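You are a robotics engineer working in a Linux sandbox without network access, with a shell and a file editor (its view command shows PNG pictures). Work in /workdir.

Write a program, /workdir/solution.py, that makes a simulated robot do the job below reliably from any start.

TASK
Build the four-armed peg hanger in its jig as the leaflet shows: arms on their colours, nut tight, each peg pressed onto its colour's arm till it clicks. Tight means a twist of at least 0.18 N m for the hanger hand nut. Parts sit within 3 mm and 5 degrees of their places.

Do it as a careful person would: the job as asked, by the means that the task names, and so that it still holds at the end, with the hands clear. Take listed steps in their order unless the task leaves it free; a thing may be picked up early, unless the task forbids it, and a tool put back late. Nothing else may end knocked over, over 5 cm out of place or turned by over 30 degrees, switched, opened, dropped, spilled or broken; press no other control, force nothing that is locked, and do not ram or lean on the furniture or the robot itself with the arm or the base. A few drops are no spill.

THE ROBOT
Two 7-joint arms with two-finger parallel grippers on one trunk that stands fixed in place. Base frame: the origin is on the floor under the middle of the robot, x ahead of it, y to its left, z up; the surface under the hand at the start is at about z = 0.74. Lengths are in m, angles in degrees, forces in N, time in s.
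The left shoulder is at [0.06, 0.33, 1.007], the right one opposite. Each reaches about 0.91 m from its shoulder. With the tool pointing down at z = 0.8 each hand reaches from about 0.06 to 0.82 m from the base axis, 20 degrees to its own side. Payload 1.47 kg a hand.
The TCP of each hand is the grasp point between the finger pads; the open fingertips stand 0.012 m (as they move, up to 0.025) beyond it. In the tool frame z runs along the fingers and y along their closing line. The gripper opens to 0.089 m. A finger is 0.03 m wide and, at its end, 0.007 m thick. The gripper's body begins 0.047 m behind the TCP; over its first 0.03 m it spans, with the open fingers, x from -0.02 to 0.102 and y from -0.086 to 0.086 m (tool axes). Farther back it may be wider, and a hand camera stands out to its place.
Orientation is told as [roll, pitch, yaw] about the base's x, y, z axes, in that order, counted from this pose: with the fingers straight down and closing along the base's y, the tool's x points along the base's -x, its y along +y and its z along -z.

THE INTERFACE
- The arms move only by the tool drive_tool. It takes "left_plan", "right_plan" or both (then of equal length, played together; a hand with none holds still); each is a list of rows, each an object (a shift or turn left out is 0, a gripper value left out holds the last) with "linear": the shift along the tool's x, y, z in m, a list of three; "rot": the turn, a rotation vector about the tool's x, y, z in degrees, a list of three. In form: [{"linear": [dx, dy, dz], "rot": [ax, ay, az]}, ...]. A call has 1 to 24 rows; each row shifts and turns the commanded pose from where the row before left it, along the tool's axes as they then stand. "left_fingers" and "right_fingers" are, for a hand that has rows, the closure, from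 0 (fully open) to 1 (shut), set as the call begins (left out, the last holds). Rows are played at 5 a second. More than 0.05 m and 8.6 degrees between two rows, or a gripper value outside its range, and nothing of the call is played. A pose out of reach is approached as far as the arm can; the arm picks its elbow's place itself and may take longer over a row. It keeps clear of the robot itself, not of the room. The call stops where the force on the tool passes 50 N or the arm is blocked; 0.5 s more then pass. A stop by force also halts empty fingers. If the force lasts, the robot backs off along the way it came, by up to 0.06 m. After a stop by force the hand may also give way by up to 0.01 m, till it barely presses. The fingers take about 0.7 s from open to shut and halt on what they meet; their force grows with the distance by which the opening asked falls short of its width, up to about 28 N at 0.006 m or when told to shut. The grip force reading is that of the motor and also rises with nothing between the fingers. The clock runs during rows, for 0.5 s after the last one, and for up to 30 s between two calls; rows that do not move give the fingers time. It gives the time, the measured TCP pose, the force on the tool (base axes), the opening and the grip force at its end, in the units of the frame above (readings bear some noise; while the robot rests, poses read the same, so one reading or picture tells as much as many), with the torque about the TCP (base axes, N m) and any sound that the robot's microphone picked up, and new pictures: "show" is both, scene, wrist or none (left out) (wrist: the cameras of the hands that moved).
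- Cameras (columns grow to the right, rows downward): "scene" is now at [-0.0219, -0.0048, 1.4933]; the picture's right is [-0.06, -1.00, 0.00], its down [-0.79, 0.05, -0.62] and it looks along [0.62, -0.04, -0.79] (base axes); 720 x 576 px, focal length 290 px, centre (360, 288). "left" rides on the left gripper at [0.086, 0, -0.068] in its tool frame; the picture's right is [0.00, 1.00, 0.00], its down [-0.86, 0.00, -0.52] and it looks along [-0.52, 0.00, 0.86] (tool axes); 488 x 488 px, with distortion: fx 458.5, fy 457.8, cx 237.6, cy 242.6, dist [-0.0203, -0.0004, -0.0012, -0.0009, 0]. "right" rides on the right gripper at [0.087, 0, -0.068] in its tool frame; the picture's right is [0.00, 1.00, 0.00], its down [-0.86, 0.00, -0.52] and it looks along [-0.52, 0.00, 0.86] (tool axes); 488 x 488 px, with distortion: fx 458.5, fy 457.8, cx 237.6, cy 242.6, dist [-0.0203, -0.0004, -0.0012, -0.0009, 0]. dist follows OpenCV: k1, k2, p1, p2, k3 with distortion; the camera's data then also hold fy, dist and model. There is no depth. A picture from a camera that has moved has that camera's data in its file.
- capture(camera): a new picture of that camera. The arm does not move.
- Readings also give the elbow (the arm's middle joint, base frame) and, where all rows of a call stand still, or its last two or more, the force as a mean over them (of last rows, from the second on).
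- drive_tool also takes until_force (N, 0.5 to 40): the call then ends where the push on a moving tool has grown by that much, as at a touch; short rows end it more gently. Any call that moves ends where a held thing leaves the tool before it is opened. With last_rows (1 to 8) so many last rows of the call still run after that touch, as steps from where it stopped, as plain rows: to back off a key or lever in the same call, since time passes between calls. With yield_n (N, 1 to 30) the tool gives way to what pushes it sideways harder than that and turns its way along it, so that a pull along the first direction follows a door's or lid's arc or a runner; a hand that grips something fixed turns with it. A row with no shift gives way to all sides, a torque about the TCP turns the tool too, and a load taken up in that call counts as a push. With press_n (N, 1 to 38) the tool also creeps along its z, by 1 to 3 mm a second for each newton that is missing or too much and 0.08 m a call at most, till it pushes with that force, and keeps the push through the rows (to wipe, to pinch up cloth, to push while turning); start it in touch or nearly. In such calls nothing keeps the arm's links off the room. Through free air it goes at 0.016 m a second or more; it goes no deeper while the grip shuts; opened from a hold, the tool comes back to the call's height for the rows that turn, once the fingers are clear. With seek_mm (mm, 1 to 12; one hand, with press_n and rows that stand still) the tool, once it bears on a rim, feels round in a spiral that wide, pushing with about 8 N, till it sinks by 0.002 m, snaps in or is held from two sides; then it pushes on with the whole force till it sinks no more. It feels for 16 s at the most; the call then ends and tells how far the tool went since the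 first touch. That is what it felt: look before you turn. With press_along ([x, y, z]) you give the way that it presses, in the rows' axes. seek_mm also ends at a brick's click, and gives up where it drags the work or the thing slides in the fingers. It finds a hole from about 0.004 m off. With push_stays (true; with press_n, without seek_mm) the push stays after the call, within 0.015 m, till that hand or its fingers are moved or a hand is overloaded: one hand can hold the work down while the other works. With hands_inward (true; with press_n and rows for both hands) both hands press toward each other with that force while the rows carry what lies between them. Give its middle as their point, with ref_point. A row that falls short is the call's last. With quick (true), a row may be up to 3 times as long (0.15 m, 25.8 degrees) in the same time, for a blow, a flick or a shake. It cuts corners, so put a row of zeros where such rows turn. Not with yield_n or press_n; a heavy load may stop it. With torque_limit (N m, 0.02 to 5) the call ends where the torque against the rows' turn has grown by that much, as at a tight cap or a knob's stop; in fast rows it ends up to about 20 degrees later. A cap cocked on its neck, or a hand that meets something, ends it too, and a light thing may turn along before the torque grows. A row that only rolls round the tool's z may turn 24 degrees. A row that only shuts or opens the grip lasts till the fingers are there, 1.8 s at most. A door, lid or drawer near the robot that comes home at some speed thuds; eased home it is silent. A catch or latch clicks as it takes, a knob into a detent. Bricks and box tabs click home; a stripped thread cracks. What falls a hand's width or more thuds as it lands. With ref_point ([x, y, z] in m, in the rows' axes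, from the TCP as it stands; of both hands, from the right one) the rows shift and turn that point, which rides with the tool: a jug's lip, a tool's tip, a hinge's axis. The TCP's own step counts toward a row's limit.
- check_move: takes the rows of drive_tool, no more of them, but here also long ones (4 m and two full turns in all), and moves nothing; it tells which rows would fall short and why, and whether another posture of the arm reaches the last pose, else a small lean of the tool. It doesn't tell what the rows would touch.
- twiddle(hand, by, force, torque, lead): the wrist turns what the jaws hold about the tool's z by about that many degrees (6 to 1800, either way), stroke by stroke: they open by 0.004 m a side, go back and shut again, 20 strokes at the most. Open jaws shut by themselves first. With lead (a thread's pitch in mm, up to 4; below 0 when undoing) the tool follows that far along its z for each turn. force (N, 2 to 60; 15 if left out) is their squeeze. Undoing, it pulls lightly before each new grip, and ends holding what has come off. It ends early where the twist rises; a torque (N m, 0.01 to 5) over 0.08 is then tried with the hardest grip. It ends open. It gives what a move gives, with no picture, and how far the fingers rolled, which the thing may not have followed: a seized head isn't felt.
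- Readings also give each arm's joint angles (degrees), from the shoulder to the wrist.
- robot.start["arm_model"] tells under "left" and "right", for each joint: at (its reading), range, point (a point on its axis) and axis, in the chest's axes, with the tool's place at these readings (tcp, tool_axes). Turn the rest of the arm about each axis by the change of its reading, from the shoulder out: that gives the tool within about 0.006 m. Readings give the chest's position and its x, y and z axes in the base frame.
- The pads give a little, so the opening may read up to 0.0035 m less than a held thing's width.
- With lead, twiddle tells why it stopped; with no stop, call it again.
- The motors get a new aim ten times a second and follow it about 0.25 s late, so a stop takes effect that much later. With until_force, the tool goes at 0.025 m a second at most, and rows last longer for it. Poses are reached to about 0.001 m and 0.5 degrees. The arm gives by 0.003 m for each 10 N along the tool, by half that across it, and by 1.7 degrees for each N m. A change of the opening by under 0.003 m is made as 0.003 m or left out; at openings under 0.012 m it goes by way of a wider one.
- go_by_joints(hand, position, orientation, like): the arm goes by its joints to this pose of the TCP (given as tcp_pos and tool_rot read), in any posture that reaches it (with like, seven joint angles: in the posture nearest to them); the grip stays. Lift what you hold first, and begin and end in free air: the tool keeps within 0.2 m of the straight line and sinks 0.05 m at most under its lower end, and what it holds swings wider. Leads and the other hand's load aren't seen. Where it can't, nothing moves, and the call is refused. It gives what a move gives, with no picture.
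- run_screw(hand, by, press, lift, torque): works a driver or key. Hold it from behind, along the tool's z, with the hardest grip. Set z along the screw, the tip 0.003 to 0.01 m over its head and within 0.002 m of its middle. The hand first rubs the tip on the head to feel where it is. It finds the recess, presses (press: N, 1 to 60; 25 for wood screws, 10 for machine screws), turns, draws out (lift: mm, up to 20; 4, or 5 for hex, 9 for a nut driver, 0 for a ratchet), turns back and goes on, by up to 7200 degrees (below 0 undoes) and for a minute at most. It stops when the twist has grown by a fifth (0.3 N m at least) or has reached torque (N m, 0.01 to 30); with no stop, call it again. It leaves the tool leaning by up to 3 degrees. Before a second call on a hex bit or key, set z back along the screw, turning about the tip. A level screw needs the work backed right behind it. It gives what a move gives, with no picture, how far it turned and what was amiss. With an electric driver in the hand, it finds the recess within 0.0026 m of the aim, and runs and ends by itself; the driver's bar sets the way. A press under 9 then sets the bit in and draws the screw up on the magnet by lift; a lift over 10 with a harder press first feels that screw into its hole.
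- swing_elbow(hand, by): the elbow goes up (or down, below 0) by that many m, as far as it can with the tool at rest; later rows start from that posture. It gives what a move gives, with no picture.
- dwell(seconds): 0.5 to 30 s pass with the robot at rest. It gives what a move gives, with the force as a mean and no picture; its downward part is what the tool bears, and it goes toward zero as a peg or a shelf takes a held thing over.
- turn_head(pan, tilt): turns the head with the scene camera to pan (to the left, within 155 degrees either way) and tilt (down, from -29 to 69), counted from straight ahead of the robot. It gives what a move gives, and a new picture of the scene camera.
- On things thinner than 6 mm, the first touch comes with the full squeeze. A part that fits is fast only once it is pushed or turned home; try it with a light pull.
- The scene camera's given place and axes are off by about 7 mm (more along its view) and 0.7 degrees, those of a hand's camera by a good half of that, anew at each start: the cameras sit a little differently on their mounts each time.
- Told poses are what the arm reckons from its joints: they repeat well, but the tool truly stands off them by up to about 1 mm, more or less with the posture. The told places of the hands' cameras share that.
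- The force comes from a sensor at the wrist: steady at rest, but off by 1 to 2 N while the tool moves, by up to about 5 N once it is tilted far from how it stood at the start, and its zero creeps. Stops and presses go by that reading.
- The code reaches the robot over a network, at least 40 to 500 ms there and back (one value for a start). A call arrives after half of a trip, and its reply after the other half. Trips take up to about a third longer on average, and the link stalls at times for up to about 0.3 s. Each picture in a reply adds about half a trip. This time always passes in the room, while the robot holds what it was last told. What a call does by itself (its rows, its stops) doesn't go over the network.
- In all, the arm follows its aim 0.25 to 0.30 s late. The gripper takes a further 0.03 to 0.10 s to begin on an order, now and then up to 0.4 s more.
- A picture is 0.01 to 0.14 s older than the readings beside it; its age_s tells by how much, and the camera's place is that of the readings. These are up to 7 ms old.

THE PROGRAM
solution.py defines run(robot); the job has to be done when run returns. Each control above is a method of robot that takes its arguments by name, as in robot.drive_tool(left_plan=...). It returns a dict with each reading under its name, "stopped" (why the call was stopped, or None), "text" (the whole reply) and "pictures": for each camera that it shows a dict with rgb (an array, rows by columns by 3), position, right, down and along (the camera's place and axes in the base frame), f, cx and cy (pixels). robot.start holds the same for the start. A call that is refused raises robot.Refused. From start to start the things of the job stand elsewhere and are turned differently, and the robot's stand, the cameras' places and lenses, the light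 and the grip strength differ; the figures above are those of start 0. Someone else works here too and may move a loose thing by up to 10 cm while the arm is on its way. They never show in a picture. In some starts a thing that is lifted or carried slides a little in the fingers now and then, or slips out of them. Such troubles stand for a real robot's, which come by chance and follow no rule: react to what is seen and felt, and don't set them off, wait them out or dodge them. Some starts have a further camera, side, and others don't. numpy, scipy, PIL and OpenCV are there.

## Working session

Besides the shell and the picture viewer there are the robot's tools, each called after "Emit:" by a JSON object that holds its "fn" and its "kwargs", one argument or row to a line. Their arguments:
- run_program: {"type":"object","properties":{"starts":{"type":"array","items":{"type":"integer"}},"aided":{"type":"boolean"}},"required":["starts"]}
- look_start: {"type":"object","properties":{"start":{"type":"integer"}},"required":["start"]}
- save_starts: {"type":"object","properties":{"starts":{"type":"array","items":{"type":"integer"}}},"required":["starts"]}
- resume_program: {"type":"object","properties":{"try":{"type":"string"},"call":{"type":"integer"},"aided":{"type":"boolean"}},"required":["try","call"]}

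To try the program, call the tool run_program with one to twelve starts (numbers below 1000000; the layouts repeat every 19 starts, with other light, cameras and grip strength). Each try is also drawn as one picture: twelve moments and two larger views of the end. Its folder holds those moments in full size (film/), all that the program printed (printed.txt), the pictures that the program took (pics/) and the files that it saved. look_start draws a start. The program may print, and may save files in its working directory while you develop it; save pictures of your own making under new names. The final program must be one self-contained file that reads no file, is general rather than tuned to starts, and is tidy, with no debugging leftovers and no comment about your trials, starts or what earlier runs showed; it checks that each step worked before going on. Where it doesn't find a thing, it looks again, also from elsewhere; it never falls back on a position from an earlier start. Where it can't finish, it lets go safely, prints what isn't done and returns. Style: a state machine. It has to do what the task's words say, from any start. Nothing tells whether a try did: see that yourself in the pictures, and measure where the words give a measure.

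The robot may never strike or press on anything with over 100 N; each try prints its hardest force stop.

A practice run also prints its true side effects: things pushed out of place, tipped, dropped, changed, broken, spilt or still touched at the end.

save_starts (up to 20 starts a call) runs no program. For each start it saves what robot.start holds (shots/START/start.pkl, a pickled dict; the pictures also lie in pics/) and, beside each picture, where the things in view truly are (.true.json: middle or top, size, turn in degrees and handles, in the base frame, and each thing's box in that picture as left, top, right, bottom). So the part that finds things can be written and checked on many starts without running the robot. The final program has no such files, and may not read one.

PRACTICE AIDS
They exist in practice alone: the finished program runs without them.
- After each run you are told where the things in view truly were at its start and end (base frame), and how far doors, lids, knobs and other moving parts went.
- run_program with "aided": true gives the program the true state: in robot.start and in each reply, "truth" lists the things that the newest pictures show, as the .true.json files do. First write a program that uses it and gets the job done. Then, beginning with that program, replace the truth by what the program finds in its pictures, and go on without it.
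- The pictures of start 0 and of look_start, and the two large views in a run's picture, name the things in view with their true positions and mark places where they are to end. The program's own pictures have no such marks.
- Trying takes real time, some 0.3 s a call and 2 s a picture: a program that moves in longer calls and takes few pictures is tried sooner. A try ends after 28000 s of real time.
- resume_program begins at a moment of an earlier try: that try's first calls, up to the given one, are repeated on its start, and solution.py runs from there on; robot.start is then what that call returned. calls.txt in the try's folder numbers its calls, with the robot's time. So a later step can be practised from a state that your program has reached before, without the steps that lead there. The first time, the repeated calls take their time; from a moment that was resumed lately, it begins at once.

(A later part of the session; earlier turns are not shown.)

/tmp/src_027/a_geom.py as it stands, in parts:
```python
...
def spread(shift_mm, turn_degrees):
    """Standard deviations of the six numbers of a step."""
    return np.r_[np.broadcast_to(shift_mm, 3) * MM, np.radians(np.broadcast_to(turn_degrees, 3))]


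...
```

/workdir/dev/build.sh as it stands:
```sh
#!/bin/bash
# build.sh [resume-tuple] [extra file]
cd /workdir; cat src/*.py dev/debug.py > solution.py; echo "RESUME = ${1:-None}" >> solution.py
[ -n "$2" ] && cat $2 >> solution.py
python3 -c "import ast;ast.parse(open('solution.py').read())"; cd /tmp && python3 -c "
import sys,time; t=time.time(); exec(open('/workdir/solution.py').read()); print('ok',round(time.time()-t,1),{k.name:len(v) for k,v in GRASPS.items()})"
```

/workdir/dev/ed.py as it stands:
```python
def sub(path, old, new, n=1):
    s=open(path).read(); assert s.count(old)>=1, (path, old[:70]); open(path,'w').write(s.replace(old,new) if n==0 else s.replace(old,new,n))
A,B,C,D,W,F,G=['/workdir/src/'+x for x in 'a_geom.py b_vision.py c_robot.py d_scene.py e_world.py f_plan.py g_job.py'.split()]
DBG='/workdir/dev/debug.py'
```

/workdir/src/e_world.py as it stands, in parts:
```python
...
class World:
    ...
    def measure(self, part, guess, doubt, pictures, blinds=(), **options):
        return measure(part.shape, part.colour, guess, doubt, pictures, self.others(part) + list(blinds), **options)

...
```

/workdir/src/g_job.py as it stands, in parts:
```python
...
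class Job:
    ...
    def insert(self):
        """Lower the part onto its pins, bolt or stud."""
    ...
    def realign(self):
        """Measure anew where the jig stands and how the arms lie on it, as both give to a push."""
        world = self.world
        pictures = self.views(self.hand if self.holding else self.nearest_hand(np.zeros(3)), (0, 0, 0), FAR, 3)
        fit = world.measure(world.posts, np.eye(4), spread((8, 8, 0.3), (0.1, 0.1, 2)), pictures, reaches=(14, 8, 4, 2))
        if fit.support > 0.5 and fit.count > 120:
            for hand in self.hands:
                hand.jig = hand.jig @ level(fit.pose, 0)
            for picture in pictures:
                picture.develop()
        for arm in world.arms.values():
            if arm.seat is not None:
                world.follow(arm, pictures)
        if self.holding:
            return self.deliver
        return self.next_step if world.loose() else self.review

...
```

```bash
cd /workdir; python - <<'E'
import sys,re; sys.path.insert(0,'dev')
from ed import *
sub(G,"""        fit = world.measure(world.posts, np.eye(4), spread((8, 8, 0.3), (0.1, 0.1, 2)), pictures, reaches=(14, 8, 4, 2))
""","""        fit = world.measure(world.posts, np.eye(4), spread((20, 20, 0.3), (0.1, 0.1, 3)), pictures,
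                            reaches=(40, 40, 24, 24, 14, 8, 4, 2))
""")
E
for s in 103 105; do echo == $s; grep -B0 "STATE press_home\|  short\|TROUBLE\|let go.*peg\|  grasp.*w 0.012" runs/026_start$s/log.txt | sed 's/  */ /g' | cut -c1-130 | awk '/STATE press_home/{h=$3" "$4} /grasp/{g=$0} /short/{s=$0} /TROUBLE.*click/{print h, "MISS", s, "|", substr(g,1,62)} /let go/{print h, "ok", substr(s,1,24), $0}' | cut -c1-190; done
```

```text
== 103
#393 pink ok  short [-1.08 -0.06 4.91  let go pink peg [-1. 0.63 -1.29 0.39 0.1 0.25] True
#422 pink ok  short [-0.39 -0.28 5.47  let go pink peg [-0.11 0.58 -1.53 0.13 0.35 0.14] True
#727 yellow ok  short [-0.31 0.2 4.35 0  let go yellow peg [-0.19 0.78 -1.34 0.48 0.09 -0.13] True
#752 yellow MISS  short [ 0.15 0. 6. 0.05 -0.24 -0.03] seat [ 79.7 80.31 10. 0. 0. -134.36] |  grasp left [ 5.25 0.21 54.69 179.93 22.23 0.03] askew False w
#776 yellow MISS  short [ 0.6 -0.41 5.69 0.09 -0.07 -0.03] seat [ 79.2 80.48 10. 0. 0. -134.47] |  grasp left [ 5.23 0.24 54.72 179.94 22.26 0.03] askew False w
#790 yellow MISS  short [ 1.64 0.22 5.75 0.23 -0.1 0.01] seat [ 79.63 80.44 10. 0. 0. -134.52] |  grasp left [ 5.22 0.24 54.72 179.95 22.28 0.04] askew False w
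#804 yellow ok  short [-1.64 0.54 4.37   let go yellow peg [-1.86 0.9 -3.33 0.2 0.27 0.15] True
#835 yellow ok  short [ 0.47 -0.25 5.02  let go yellow peg [ 1.04 -0.48 -0.98 0.11 -0.04 -0.09] True+
#835 yellow ok  short [ 0.47 -0.25 5.02  let go yellow peg [ 1.36 1.35 -1.09 0.02 0.06 0.67] True
#874 blue ok  short [ 0.9 -0.59 4.72   let go blue peg [ 0.49 -1.29 -0.88 -0.59 0.07 0.1 ] True
#901 blue MISS  short [ 0.81 0.26 5.75 0.18 -0.02 0.16] seat [-78.19 82.58 10. 0. 0. -46.67] |  grasp left [ 0.21 0.21 55.56 179.98 0.07 0.04] askew False w 
#923 blue ok  short [-0.24 -0.37 5.67  let go blue peg [ 0.31 -0.48 -1.43 -0.08 -0.36 0.5 ] True
#976 blue ok  short [ 0.44 -0.19 4.75  let go blue peg [ 0.01 -0.7 -0.35 -0.18 0.01 -0.14] True+
#976 blue ok  short [ 0.44 -0.19 4.75  let go blue peg [-0.16 3.94 -0.75 -0.28 0.21 1.56] True
#1007 green MISS  short [ 0.69 -0.63 6.07 0.08 -0.12 0.07] seat [-51.41 -52.68 10. 0. 0. 45.68] |  grasp right [ 0.34 -0.14 55.18 -179.99 0.07 -0. ] askew False
#1026 green ok  short [-0.19 0.19 4.92   let go green peg [-0.19 0.06 -1.08 -0.06 -0.36 0.01] True
#1057 green ok  short [-0.16 -0.29 4.17  let go green peg [-0.28 -0.64 -0.53 0.03 -0.1 -0.34] True
#1085 green ok  short [-0.24 0.1 3.9 -0  let go green peg [-0.54 0.52 -1.44 -0.08 0.62 0.35] True+
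#1085 green ok  short [-0.24 0.1 3.9 -0  let go green peg [-0.4 -3.3 -1.54 0.12 0.72 -1.08] True
#1085 green ok  short [-0.24 0.1 3.9 -0  let go pink peg [-151.18 114.52 0.12 -0.08 -0.18 89.31] True+
#1085 green ok  short [-0.24 0.1 3.9 -0  let go pink peg [-149.7 114.41 0.22 -0.08 -0.18 88.31] True
#1085 green ok  short [-0.24 0.1 3.9 -0  let go blue peg [-159.66 -152.18 0.1 0.04 -0.25 -92.87] True+
#1085 green ok  short [-0.24 0.1 3.9 -0  let go blue peg [-157.6 -152.66 -0.1 -0.11 -0.09 -91.67] True
== 105
#406 pink ok  short [ 0.55 0.84 5.87   let go pink peg [ 0.79 1.38 -1.63 0.42 -0.24 -0.09] True
#465 pink ok  short [ 0.25 0.05 3.8 0  let go pink peg [ 0.12 -0.74 -1.4 -0.26 0.1 0.03] True
#496 pink ok  short [ 0.84 0.49 5.11   let go pink peg [ 0.87 1.13 -0.18 0.34 -0.05 -0.16] True+
#496 pink ok  short [ 0.84 0.49 5.11   let go pink peg [ 1.23 -1.03 -0.18 0.34 -0.15 -0.86] True
#530 yellow ok  short [-0.44 -0.31 4.1   let go yellow peg [-0.62 0.44 -1.1 0.35 0.12 -0.1 ] True
#559 yellow MISS  short [-0.14 0.02 6.29 0.12 -0.13 0.09] seat [ 77.42 82.61 10. 0. 0. -131.71] |  grasp left [ 3.16 0.09 56.22 179.99 12.2 0.03] askew False w 
#583 yellow MISS  short [ 0.19 0.91 6.1 -0.09 0.03 -0.23] seat [ 78.2 82.53 10. 0. 0. -131.98] |  grasp left [ 3.16 0.16 56.2 180. 12.23 0.03] askew False w 0.
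#598 yellow MISS  short [ 1.49 -0.04 6.19 0.18 0.14 0.12] seat [ 78.52 82.42 10. 0. 0. -132.29] |  grasp left [ 3.16 0.19 56.18 179.99 12.25 0.02] askew False w
#612 yellow ok  short [-1.57 0.25 4.87   let go yellow peg [-1.48 0.91 -0.65 0.29 -0.28 -0.58] True
#642 yellow MISS  short [ 0.22 -0.05 5.33 0.2 -0.24 0. ] seat [107.16 111.27 10. 0. 0. 46.91] |  grasp left [ -3.68 -0.06 58.16 179.98 19. -179.94] askew Fals
#666 yellow MISS  short [-0.15 -0.08 5.72 -0.17 -0.01 -0.18] seat [107.43 110.94 10. 0. 0. 46.71] |  grasp left [ -3.68 -0.05 58.13 179.95 19.01 -179.93] askew Fa
#681 yellow ok  short [ 1.77 -0.18 5.11  let go yellow peg [ 1.36 -1.15 -2.38 -0.12 -0.21 -0.26] True+
#681 yellow ok  short [ 1.77 -0.18 5.11  let go yellow peg [ 1.87 -1.84 -2.27 0.07 -0.31 -0.6 ] True
#747 blue ok  short [-0.12 0.5 6.81 0  let go blue peg [-0.16 0.65 -0.59 0.45 -0.33 0.19] True
```

```bash
cd /workdir; dev/build.sh "" dev/exp_drop2.py; cp -r src /tmp/src_028
```

```text
ok 1.6 {'arm': 6060, 'clamp plate': 96, 'nut': 816, 'peg': 166}
```

Emit:
{"fn": "run_program", "kwargs": {
  "starts": [114,115,116,118,121,123,127,132]
}}

```text
start 114: the program ran to its end; ended at 2181 s after 1068 calls; force stops 0; side effects: none; picture: runs/028_start114/film.png
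truly, at the start (base frame, m): pink hanger arm middle [0.621, -0.315, 0.762], turned 0.0 degrees; yellow hanger arm middle [0.621, 0.1, 0.762], turned 0.0 degrees; blue hanger arm middle [0.621, 0.155, 0.762], turned 0.0 degrees; green hanger arm middle [0.621, -0.26, 0.762], turned 0.0 degrees; hanger clamp plate middle [0.692, 0.255, 0.761], turned -116.0 degrees; hanger hand nut middle [0.521, -0.452, 0.762], turned 7.0 degrees; pink hanger peg middle [0.499, -0.323, 0.782], turned 0.0 degrees; pink hanger peg middle [0.499, 0.105, 0.782], turned 0.0 degrees; pink hanger peg middle [0.441, -0.381, 0.782], turned 0.0 degrees; yellow hanger peg middle [0.441, 0.163, 0.782], turned 0.0 degrees; yellow hanger peg middle [0.441, -0.265, 0.782], turned 0.0 degrees; yellow hanger peg middle [0.499, 0.221, 0.782], turned 0.0 degrees; blue hanger peg middle [0.499, 0.163, 0.782], turned 0.0 degrees; blue hanger peg middle [0.441, 0.221, 0.782], turned 0.0 degrees; blue hanger peg middle [0.499, -0.265, 0.782], turned 0.0 degrees; green hanger peg middle [0.441, -0.323, 0.782], turned 0.0 degrees
truly, at the end (base frame, m): pink hanger arm middle [0.624, -0.142, 0.847], turned -45.0 degrees; yellow hanger arm middle [0.624, -0.017, 0.847], turned 45.0 degrees; blue hanger arm middle [0.499, -0.017, 0.847], turned 135.0 degrees; green hanger arm middle [0.499, -0.143, 0.847], turned -135.0 degrees; hanger clamp plate middle [0.62, 0.048, 0.789], turned -112.0 degrees; hanger hand nut middle [0.521, -0.452, 0.762], turned 7.0 degrees; pink hanger peg middle [0.499, -0.323, 0.782], turned 0.0 degrees; pink hanger peg middle [0.499, 0.105, 0.782], turned 0.0 degrees; pink hanger peg middle [0.441, -0.381, 0.782], turned 0.0 degrees; yellow hanger peg middle [0.441, 0.163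, 0.782], turned 0.0 degrees; yellow hanger peg middle [0.441, -0.265, 0.782], turned 0.0 degrees; yellow hanger peg middle [0.499, 0.221, 0.782], turned 0.0 degrees; blue hanger peg middle [0.499, 0.163, 0.782], turned 0.0 degrees; blue hanger peg middle [0.441, 0.221, 0.782], turned 0.0 degrees; blue hanger peg middle [0.499, -0.265, 0.782], turned 0.0 degrees; green hanger peg middle [0.441, -0.323, 0.782], turned 0.0 degrees
forced drop blue arm
blue arm: forced
forced drop white clamp plate
white clamp plate: forced
white clamp plate: it is not where it was
white clamp plate: it is not where it was
white clamp plate: it is not where it was
white clamp plate: it is not where it was
white clamp plate: it is not to be found
white clamp plate: it is not where it was
white clamp plate: it is not where it was
white clamp plate: it is not to be found
Not fitted: white clamp plate, orange nut, pink peg, pink peg, pink peg, yellow peg, yellow peg, yellow peg, blue peg, blue peg, blue peg, green peg, green peg, green peg

start 115: the program ran to its end; ended at 3363 s after 1630 calls; force stops 0; side effects: none; picture: runs/028_start115/film.png
truly, at the start (base frame, m): pink hanger arm middle [0.6, -0.339, 0.762], turned 159.0 degrees; yellow hanger arm middle [0.571, 0.1, 0.762], turned 0.0 degrees; blue hanger arm middle [0.632, 0.169, 0.762], turned 177.0 degrees; green hanger arm middle [0.393, -0.069, 0.762], turned 117.0 degrees; hanger clamp plate middle [0.667, 0.272, 0.759], turned -74.0 degrees; hanger hand nut middle [0.559, -0.444, 0.762], turned 108.0 degrees; pink hanger peg middle [0.449, -0.323, 0.782], turned 0.0 degrees; pink hanger peg middle [0.449, 0.105, 0.782], turned 0.0 degrees; pink hanger peg middle [0.391, -0.381, 0.782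], turned 0.0 degrees; yellow hanger peg middle [0.391, 0.163, 0.782], turned 0.0 degrees; yellow hanger peg middle [0.391, -0.265, 0.782], turned 0.0 degrees; yellow hanger peg middle [0.449, 0.221, 0.782], turned 0.0 degrees; blue hanger peg middle [0.449, 0.163, 0.782], turned 0.0 degrees; blue hanger peg middle [0.391, 0.221, 0.782], turned 0.0 degrees; blue hanger peg middle [0.449, -0.265, 0.782], turned 0.0 degrees; green hanger peg middle [0.391, -0.323, 0.782], turned 0.0 degrees
truly, at the end (base frame, m): pink hanger arm middle [0.574, -0.141, 0.847], turned -44.0 degrees; yellow hanger arm middle [0.573, -0.016, 0.847], turned 46.0 degrees; blue hanger arm middle [0.451, -0.015, 0.847], turned 134.0 degrees; green hanger arm middle [0.45, -0.141, 0.847], turned -135.0 degrees; hanger clamp plate middle [0.511, -0.078, 0.856], turned -20.0 degrees; hanger hand nut middle [0.511, -0.079, 0.871], turned 71.0 degrees; pink hanger peg middle [0.564, -0.131, 0.877], turned -44.0 degrees; pink hanger peg middle [0.621, -0.187, 0.877], turned -44.0 degrees; pink hanger peg middle [0.593, -0.159, 0.877], turned -44.0 degrees; yellow hanger peg middle [0.563, -0.026, 0.877], turned 47.0 degrees; yellow hanger peg middle [0.619, 0.031, 0.877], turned 46.0 degrees; yellow hanger peg middle [0.591, 0.003, 0.877], turned -134.0 degrees; blue hanger peg middle [0.602, -0.381, 0.76], turned -30.0 degrees; blue hanger peg middle [0.433, 0.003, 0.877], turned -47.0 degrees; blue hanger peg middle [0.461, -0.026, 0.877], turned -46.0 degrees; green hanger peg middle [0.432, -0.16, 0.877], turned 45.0 degrees
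forced drop green arm
green arm: forced
forced drop orange nut
orange nut: forced
forced drop yellow peg
yellow peg: forced
forced drop blue peg
blue peg: forced
blue peg: it is not where it was
blue peg: it is not where it was
blue peg: it is not where it was
blue peg: it is not where it was
blue peg: it is not where it was
blue peg: it is not where it was
blue peg: it is not where it was
blue peg: it is not where it was
blue peg: it is not where it was
blue peg: it is not where it was
blue peg: it is not where it was
blue peg: it is not where it was
blue peg: it is not where it was
blue peg: it is not where it was
blue peg: it is not where it was
blue peg: it is not where it was
blue peg: it is not where it was
blue peg: it is not where it was
skipped blue peg
blue peg: the fingers did not close on it
The hanger is built.

start 116: the program ran to its end; ended at 1851 s after 1115 calls; force stops 0; side effects: none; picture: runs/028_start116/film.png
truly, at the start (base frame, m): pink hanger arm middle [0.521, -0.265, 0.762], turned 0.0 degrees; yellow hanger arm middle [0.521, 0.15, 0.762], turned 0.0 degrees; blue hanger arm middle [0.521, 0.205, 0.762], turned 0.0 degrees; green hanger arm middle [0.482, -0.138, 0.762], turned -160.0 degrees; hanger clamp plate middle [0.46, 0.357, 0.759], turned 21.0 degrees; hanger hand nut middle [0.445, -0.407, 0.762], turned 72.0 degrees; pink hanger peg middle [0.399, -0.273, 0.782], turned 0.0 degrees; pink hanger peg middle [0.399, 0.155, 0.782], turned 0.0 degrees; pink hanger peg middle [0.341, -0.331, 0.782], turned 0.0 degrees; yellow hanger peg middle [0.341, 0.213, 0.782], turned 0.0 degrees; yellow hanger peg middle [0.341, -0.215, 0.782], turned 0.0 degrees; yellow hanger peg middle [0.399, 0.271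, 0.782], turned 0.0 degrees; blue hanger peg middle [0.399, 0.213, 0.782], turned 0.0 degrees; blue hanger peg middle [0.341, 0.271, 0.782], turned 0.0 degrees; blue hanger peg middle [0.399, -0.215, 0.782], turned 0.0 degrees; green hanger peg middle [0.341, -0.273, 0.782], turned 0.0 degrees
truly, at the end (base frame, m): pink hanger arm middle [0.525, -0.092, 0.847], turned -45.0 degrees; yellow hanger arm middle [0.524, 0.033, 0.847], turned 45.0 degrees; blue hanger arm middle [0.399, 0.032, 0.847], turned 135.0 degrees; green hanger arm middle [0.399, -0.093, 0.847], turned -135.0 degrees; hanger clamp plate middle [0.462, -0.03, 0.856], turned 53.0 degrees; hanger hand nut middle [0.461, -0.03, 0.871], turned 148.0 degrees; pink hanger peg middle [0.514, -0.082, 0.877], turned -45.0 degrees; pink hanger peg middle [0.571, -0.138, 0.877], turned 136.0 degrees; pink hanger peg middle [0.543, -0.11, 0.877], turned -44.0 degrees; yellow hanger peg middle [0.514, 0.023, 0.877], turned 46.0 degrees; yellow hanger peg middle [0.542, 0.051, 0.877], turned -134.0 degrees; yellow hanger peg middle [0.57, 0.079, 0.877], turned -135.0 degrees; blue hanger peg middle [0.381, 0.05, 0.877], turned -46.0 degrees; blue hanger peg middle [0.353, 0.079, 0.877], turned -45.0 degrees; blue hanger peg middle [0.409, 0.022, 0.877], turned 135.0 degrees; green hanger peg middle [0.382, -0.111, 0.877], turned 45.0 degrees
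blue arm: the fingers did not close on it
forced drop blue arm
blue arm: forced
yellow arm: it left the fingers
pink arm: it left the fingers
forced drop white clamp plate
white clamp plate: forced
white clamp plate: it left the fingers
forced drop pink peg
pink peg: forced
yellow peg: it left the fingers
forced drop blue peg
blue peg: forced
The hanger is built.

start 118: the program ran to its end; ended at 1886 s after 933 calls; force stops 0; side effects: hanger peg yellow2 on the floor; picture: runs/028_start118/film.png
truly, at the start (base frame, m): pink hanger arm middle [0.671, -0.215, 0.762], turned 0.0 degrees; yellow hanger arm middle [0.671, 0.2, 0.762], turned 0.0 degrees; blue hanger arm middle [0.731, 0.299, 0.762], turned -127.0 degrees; green hanger arm middle [0.636, -0.07, 0.762], turned -170.0 degrees; hanger clamp plate middle [0.511, 0.405, 0.76], turned 171.0 degrees; hanger hand nut middle [0.63, -0.325, 0.762], turned 146.0 degrees; pink hanger peg middle [0.549, -0.223, 0.782], turned 0.0 degrees; pink hanger peg middle [0.549, 0.205, 0.782], turned 0.0 degrees; pink hanger peg middle [0.491, -0.281, 0.782], turned 0.0 degrees; yellow hanger peg middle [0.491, 0.263, 0.782], turned 0.0 degrees; yellow hanger peg middle [0.491, -0.165, 0.782], turned 0.0 degrees; yellow hanger peg middle [0.549, 0.321, 0.782], turned 0.0 degrees; blue hanger peg middle [0.549, 0.263, 0.782], turned 0.0 degrees; blue hanger peg middle [0.491, 0.321, 0.782], turned 0.0 degrees; blue hanger peg middle [0.549, -0.165, 0.782], turned 0.0 degrees; green hanger peg middle [0.491, -0.223, 0.782], turned 0.0 degrees
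truly, at the end (base frame, m): pink hanger arm middle [0.673, -0.045, 0.847], turned -46.0 degrees; yellow hanger arm middle [0.676, 0.079, 0.847], turned 42.0 degrees; blue hanger arm middle [0.55, 0.084, 0.847], turned 134.0 degrees; green hanger arm middle [0.548, -0.042, 0.847], turned -136.0 degrees; hanger clamp plate middle [0.611, 0.02, 0.856], turned 46.0 degrees; hanger hand nut middle [0.611, 0.02, 0.871], turned 31.0 degrees; pink hanger peg middle [0.662, -0.034, 0.877], turned 133.0 degrees; pink hanger peg middle [0.718, -0.092, 0.877], turned -46.0 degrees; pink hanger peg middle [0.69, -0.063, 0.877], turned 133.0 degrees; yellow hanger peg middle [0.666, 0.069, 0.877], turned 42.0 degrees; yellow hanger peg middle [0.695, 0.096, 0.877], turned 42.0 degrees; yellow hanger peg middle [-0.358, 0.223, 0.006], turned -93.0 degrees; blue hanger peg middle [0.549, 0.263, 0.782], turned 0.0 degrees; blue hanger peg middle [0.491, 0.321, 0.782], turned 0.0 degrees; blue hanger peg middle [0.549, -0.165, 0.782], turned 0.0 degrees; green hanger peg middle [0.491, -0.223, 0.782], turned 0.0 degrees
blue arm: it does not go down
forced drop pink arm
pink arm: forced
forced drop white clamp plate
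white clamp plate: forced
white clamp plate: it is not to be found
yellow arm: it is off its seat
blue arm: it is off its seat
blue arm: it does not go down
white clamp plate: it is not where it was
forced drop yellow peg
yellow peg: forced
yellow peg: a move was refused: it found no way there; nothing moved
yellow peg: a move was refused: it found no way there; nothing moved
yellow peg: a move was refused: it found no way there; nothing moved
yellow peg: a move was refused: it found no way there; nothing moved
yellow peg: a move was refused: it found no way there; nothing moved
yellow peg: a move was refused: it found no way there; nothing moved
yellow peg: a move was refused: it found no way there; nothing moved
yellow peg: a move was refused: it found no way there; nothing moved
yellow peg: a move was refused: it found no way there; nothing moved
yellow peg: a move was refused: it found no way there; nothing moved
yellow peg: a move was refused: it found no way there; nothing moved
yellow peg: a move was refused: it found no way there; nothing moved
yellow peg: a move was refused: it found no way there; nothing moved
yellow peg: a move was refused: it found no way there; nothing moved
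yellow peg: a move was refused: it found no way there; nothing moved
yellow peg: a move was refused: it found no way there; nothing moved
yellow peg: a move was refused: it found no way there; nothing moved
yellow peg: a move was refused: it found no way there; nothing moved
yellow peg: a move was refused: it found no way there; nothing moved
yellow peg: a move was refused: it found no way there; nothing moved
yellow peg: the left hand did not get where it was sent: stopped in row 2 (left hand): the arm was blocked; the commanded pose is now the measured one
Not fitted: yellow peg, blue peg, blue peg, blue peg, green peg, green peg, green peg

start 121: the program ran to its end; ended at 1400 s after 676 calls; force stops 0; side effects: none; picture: runs/028_start121/film.png
truly, at the start (base frame, m): pink hanger arm middle [0.485, -0.304, 0.762], turned 65.0 degrees; yellow hanger arm middle [0.471, 0.15, 0.762], turned 0.0 degrees; blue hanger arm middle [0.555, 0.22, 0.762], turned -5.0 degrees; green hanger arm middle [0.591, -0.084, 0.747], turned -90.0 degrees; hanger clamp plate middle [0.446, 0.311, 0.761], turned 149.0 degrees; hanger hand nut middle [0.382, -0.403, 0.762], turned 97.0 degrees; pink hanger peg middle [0.349, -0.273, 0.782], turned 0.0 degrees; pink hanger peg middle [0.349, 0.155, 0.782], turned 0.0 degrees; pink hanger peg middle [0.291, -0.331, 0.782], turned 0.0 degrees; yellow hanger peg middle [0.291, 0.213, 0.782], turned 0.0 degrees; yellow hanger peg middle [0.291, -0.215, 0.782], turned 0.0 degrees; yellow hanger peg middle [0.349, 0.271, 0.782], turned 0.0 degrees; blue hanger peg middle [0.349, 0.213, 0.782], turned 0.0 degrees; blue hanger peg middle [0.291, 0.271, 0.782], turned 0.0 degrees; blue hanger peg middle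 [0.349, -0.215, 0.782], turned 0.0 degrees; green hanger peg middle [0.291, -0.273, 0.782], turned 0.0 degrees
truly, at the end (base frame, m): pink hanger arm middle [0.474, -0.092, 0.847], turned -45.0 degrees; yellow hanger arm middle [0.474, 0.032, 0.847], turned 45.0 degrees; blue hanger arm middle [0.35, 0.033, 0.847], turned 135.0 degrees; green hanger arm middle [0.349, -0.092, 0.847], turned -135.0 degrees; hanger clamp plate middle [0.412, 0.021, 0.856], turned 44.0 degrees; hanger hand nut middle [0.382, -0.403, 0.762], turned 97.0 degrees; pink hanger peg middle [0.349, -0.273, 0.782], turned 0.0 degrees; pink hanger peg middle [0.349, 0.155, 0.782], turned 0.0 degrees; pink hanger peg middle [0.291, -0.331, 0.782], turned 0.0 degrees; yellow hanger peg middle [0.291, 0.213, 0.782], turned 0.0 degrees; yellow hanger peg middle [0.291, -0.215, 0.782], turned 0.0 degrees; yellow hanger peg middle [0.349, 0.271, 0.782], turned 0.0 degrees; blue hanger peg middle [0.349, 0.213, 0.782], turned 0.0 degrees; blue hanger peg middle [0.291, 0.271, 0.782], turned 0.0 degrees; blue hanger peg middle [0.349, -0.215, 0.782], turned 0.0 degrees; green hanger peg middle [0.291, -0.273, 0.782], turned 0.0 degrees
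forced drop yellow arm
yellow arm: forced
forced drop white clamp plate
white clamp plate: forced
white clamp plate: it is not to be found
white clamp plate: it is not to be found
Not fitted: white clamp plate, orange nut, pink peg, pink peg, pink peg, yellow peg, yellow peg, yellow peg, blue peg, blue peg, blue peg, green peg, green peg, green peg

start 123: the program ran to its end; ended at 1783 s after 1015 calls; force stops 0; side effects: none; picture: runs/028_start123/film.png
truly, at the start (base frame, m): pink hanger arm middle [0.521, -0.265, 0.762], turned 0.0 degrees; yellow hanger arm middle [0.622, 0.057, 0.757], turned -98.0 degrees; blue hanger arm middle [0.521, 0.205, 0.762], turned 0.0 degrees; green hanger arm middle [0.475, -0.172, 0.762], turned 170.0 degrees; hanger clamp plate middle [0.525, 0.363, 0.758], turned -103.0 degrees; hanger hand nut middle [0.364, -0.431, 0.748], turned 8.0 degrees; pink hanger peg middle [0.399, -0.273, 0.782], turned 0.0 degrees; pink hanger peg middle [0.399, 0.155, 0.782], turned 0.0 degrees; pink hanger peg middle [0.341, -0.331, 0.782], turned 0.0 degrees; yellow hanger peg middle [0.341, 0.213, 0.782], turned 0.0 degrees; yellow hanger peg middle [0.341, -0.215, 0.782], turned 0.0 degrees; yellow hanger peg middle [0.399, 0.271, 0.782], turned 0.0 degrees; blue hanger peg middle [0.399, 0.213, 0.782], turned 0.0 degrees; blue hanger peg middle [0.341, 0.271, 0.782], turned 0.0 degrees; blue hanger peg middle [0.399, -0.215, 0.782], turned 0.0 degrees; green hanger peg middle [0.341, -0.273, 0.782], turned 0.0 degrees
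truly, at the end (base frame, m): pink hanger arm middle [0.525, -0.092, 0.847], turned -44.0 degrees; yellow hanger arm middle [0.523, 0.033, 0.847], turned 46.0 degrees; blue hanger arm middle [0.399, 0.031, 0.847], turned 135.0 degrees; green hanger arm middle [0.399, -0.093, 0.847], turned -136.0 degrees; hanger clamp plate middle [0.461, -0.031, 0.856], turned -47.0 degrees; hanger hand nut middle [0.461, -0.031, 0.871], turned 65.0 degrees; pink hanger peg middle [0.514, -0.082, 0.877], turned -43.0 degrees; pink hanger peg middle [0.572, -0.138, 0.877], turned 136.0 degrees; pink hanger peg middle [0.543, -0.11, 0.877], turned -44.0 degrees; yellow hanger peg middle [0.541, 0.051, 0.877], turned 47.0 degrees; yellow hanger peg middle [0.569, 0.079, 0.877], turned 46.0 degrees; yellow hanger peg middle [0.513, 0.022, 0.877], turned 47.0 degrees; blue hanger peg middle [0.381, 0.049, 0.877], turned -45.0 degrees; blue hanger peg middle [0.352, 0.077, 0.877], turned -45.0 degrees; blue hanger peg middle [0.409, 0.021, 0.877], turned 136.0 degrees; green hanger peg middle [0.381, -0.111, 0.877], turned 44.0 degrees
forced drop blue arm
blue arm: forced
forced drop white clamp plate
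white clamp plate: forced
forced drop pink peg
pink peg: forced
pink peg: it is not where it was
forced drop blue peg
blue peg: forced
The hanger is built.

start 127: the program ran to its end; ended at 1847 s after 1025 calls; force stops 0; side effects: none; picture: runs/028_start127/film.png
truly, at the start (base frame, m): pink hanger arm middle [0.571, -0.265, 0.762], turned 0.0 degrees; yellow hanger arm middle [0.571, 0.15, 0.762], turned 0.0 degrees; blue hanger arm middle [0.571, 0.205, 0.762], turned 0.0 degrees; green hanger arm middle [0.571, -0.21, 0.762], turned 0.0 degrees; hanger clamp plate middle [0.527, 0.363, 0.758], turned -9.0 degrees; hanger hand nut middle [0.473, -0.439, 0.748], turned -31.0 degrees; pink hanger peg middle [0.449, -0.273, 0.782], turned 0.0 degrees; pink hanger peg middle [0.449, 0.155, 0.782], turned 0.0 degrees; pink hanger peg middle [0.391, -0.331, 0.782], turned 0.0 degrees; yellow hanger peg middle [0.391, 0.213, 0.782], turned 0.0 degrees; yellow hanger peg middle [0.391, -0.215, 0.782], turned 0.0 degrees; yellow hanger peg middle [0.449, 0.271, 0.782], turned 0.0 degrees; blue hanger peg middle [0.449, 0.213, 0.782], turned 0.0 degrees; blue hanger peg middle [0.391, 0.271, 0.782], turned 0.0 degrees; blue hanger peg middle [0.449, -0.215, 0.782], turned 0.0 degrees; green hanger peg middle [0.391, -0.273, 0.782], turned 0.0 degrees
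truly, at the end (base frame, m): pink hanger arm middle [0.575, -0.092, 0.847], turned -45.0 degrees; yellow hanger arm middle [0.575, 0.033, 0.847], turned 45.0 degrees; blue hanger arm middle [0.45, 0.033, 0.847], turned 134.0 degrees; green hanger arm middle [0.45, -0.092, 0.847], turned -135.0 degrees; hanger clamp plate middle [0.512, -0.029, 0.856], turned 115.0 degrees; hanger hand nut middle [0.512, -0.029, 0.871], turned 20.0 degrees; pink hanger peg middle [0.593, -0.111, 0.877], turned -45.0 degrees; pink hanger peg middle [0.564, -0.082, 0.877], turned -45.0 degrees; pink hanger peg middle [0.621, -0.139, 0.877], turned -45.0 degrees; yellow hanger peg middle [0.593, 0.052, 0.877], turned -134.0 degrees; yellow hanger peg middle [0.621, 0.08, 0.877], turned 46.0 degrees; yellow hanger peg middle [0.564, 0.023, 0.877], turned -134.0 degrees; blue hanger peg middle [0.432, 0.052, 0.877], turned -46.0 degrees; blue hanger peg middle [0.404, 0.08, 0.877], turned -45.0 degrees; blue hanger peg middle [0.46, 0.023, 0.877], turned -45.0 degrees; green hanger peg middle [0.432, -0.11, 0.877], turned 45.0 degrees
green arm: it is not where it was
forced drop pink arm
pink arm: forced
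forced drop white clamp plate
white clamp plate: forced
forced drop yellow peg
yellow peg: forced
yellow peg: it left the fingers
yellow peg: it does not click
yellow peg: it does not click
yellow peg: it left the fingers
forced drop yellow peg
yellow peg: forced
yellow peg: it left the fingers
The hanger is built.

start 132: the program ran to its end; ended at 1073 s after 649 calls; force stops 0; side effects: none; picture: runs/028_start132/film.png
truly, at the start (base frame, m): pink hanger arm middle [0.767, -0.292, 0.762], turned 166.0 degrees; yellow hanger arm middle [0.771, 0.153, 0.762], turned -166.0 degrees; blue hanger arm middle [0.721, 0.205, 0.762], turned 0.0 degrees; green hanger arm middle [0.741, -0.178, 0.762], turned -164.0 degrees; hanger clamp plate middle [0.546, 0.348, 0.761], turned -100.0 degrees; hanger hand nut middle [0.579, -0.401, 0.762], turned 67.0 degrees; pink hanger peg middle [0.599, -0.273, 0.782], turned 0.0 degrees; pink hanger peg middle [0.599, 0.155, 0.782], turned 0.0 degrees; pink hanger peg middle [0.541, -0.331, 0.782], turned 0.0 degrees; yellow hanger peg middle [0.541, 0.213, 0.782], turned 0.0 degrees; yellow hanger peg middle [0.541, -0.215, 0.782], turned 0.0 degrees; yellow hanger peg middle [0.599, 0.271, 0.782], turned 0.0 degrees; blue hanger peg middle [0.599, 0.213, 0.782], turned 0.0 degrees; blue hanger peg middle [0.541, 0.271, 0.782], turned 0.0 degrees; blue hanger peg middle [0.599, -0.215, 0.782], turned 0.0 degrees; green hanger peg middle [0.541, -0.273, 0.782], turned 0.0 degrees
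truly, at the end (base frame, m): pink hanger arm middle [0.724, -0.093, 0.847], turned -45.0 degrees; yellow hanger arm middle [0.724, 0.032, 0.847], turned 45.0 degrees; blue hanger arm middle [0.599, 0.032, 0.847], turned 135.0 degrees; green hanger arm middle [0.598, -0.093, 0.847], turned -135.0 degrees; hanger clamp plate middle [0.661, -0.031, 0.856], turned 106.0 degrees; hanger hand nut middle [0.641, -0.09, 0.762], turned 12.0 degrees; pink hanger peg middle [0.599, -0.273, 0.782], turned 0.0 degrees; pink hanger peg middle [0.599, 0.155, 0.782], turned 0.0 degrees; pink hanger peg middle [0.541, -0.331, 0.782], turned 0.0 degrees; yellow hanger peg middle [0.541, 0.213, 0.782], turned 0.0 degrees; yellow hanger peg middle [0.541, -0.215, 0.782], turned 0.0 degrees; yellow hanger peg middle [0.599, 0.271, 0.782], turned 0.0 degrees; blue hanger peg middle [0.599, 0.213, 0.782], turned 0.0 degrees; blue hanger peg middle [0.541, 0.271, 0.782], turned 0.0 degrees; blue hanger peg middle [0.599, -0.215, 0.782], turned 0.0 degrees; green hanger peg middle [0.541, -0.273, 0.782], turned 0.0 degrees
forced drop blue arm
blue arm: forced
blue arm: it does not go down
forced drop orange nut
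orange nut: forced
orange nut: no grasp reaches it
orange nut: no grasp reaches it
orange nut: no grasp reaches it
orange nut: no grasp reaches it
orange nut: no grasp reaches it
orange nut: no grasp reaches it
orange nut: no grasp reaches it
orange nut: no grasp reaches it
orange nut: no grasp reaches it
orange nut: no grasp reaches it
orange nut: no grasp reaches it
orange nut: no grasp reaches it
orange nut: no grasp reaches it
orange nut: no grasp reaches it
orange nut: no grasp reaches it
orange nut: no grasp reaches it
orange nut: no grasp reaches it
orange nut: no grasp reaches it
orange nut: no grasp reaches it
Not fitted: orange nut, pink peg, pink peg, pink peg, yellow peg, yellow peg, yellow peg, blue peg, blue peg, blue peg, green peg, green peg, green peg
```

```bash
cd /workdir && ls && wc -l src/*.py dev/debug.py && ls runs | tail -20 && cat dev/build.sh
```

```text
dev
pics
runs
shots
solution.py
src
start0
tools_overview.py
   203 src/a_geom.py
   450 src/b_vision.py
   274 src/c_robot.py
   155 src/d_scene.py
   160 src/e_world.py
   342 src/f_plan.py
   623 src/g_job.py
   105 dev/debug.py
  2312 total
026_start102
026_start103
026_start105
026_start107
026_start108
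026_start109
026_start111
026_start113
026_start95
026_start97
026_start99
027_start97
028_start114
028_start115
028_start116
028_start118
028_start121
028_start123
028_start127
028_start132
#!/bin/bash
# build.sh [resume-tuple] [extra file]
cd /workdir; cat src/*.py dev/debug.py > solution.py; echo "RESUME = ${1:-None}" >> solution.py
[ -n "$2" ] && cat $2 >> solution.py
python3 -c "import ast;ast.parse(open('solution.py').read())"; cd /tmp && python3 -c "
import sys,time; t=time.time(); exec(open('/workdir/solution.py').read()); print('ok',round(time.time()-t,1),{k.name:len(v) for k,v in GRASPS.items()})"
```

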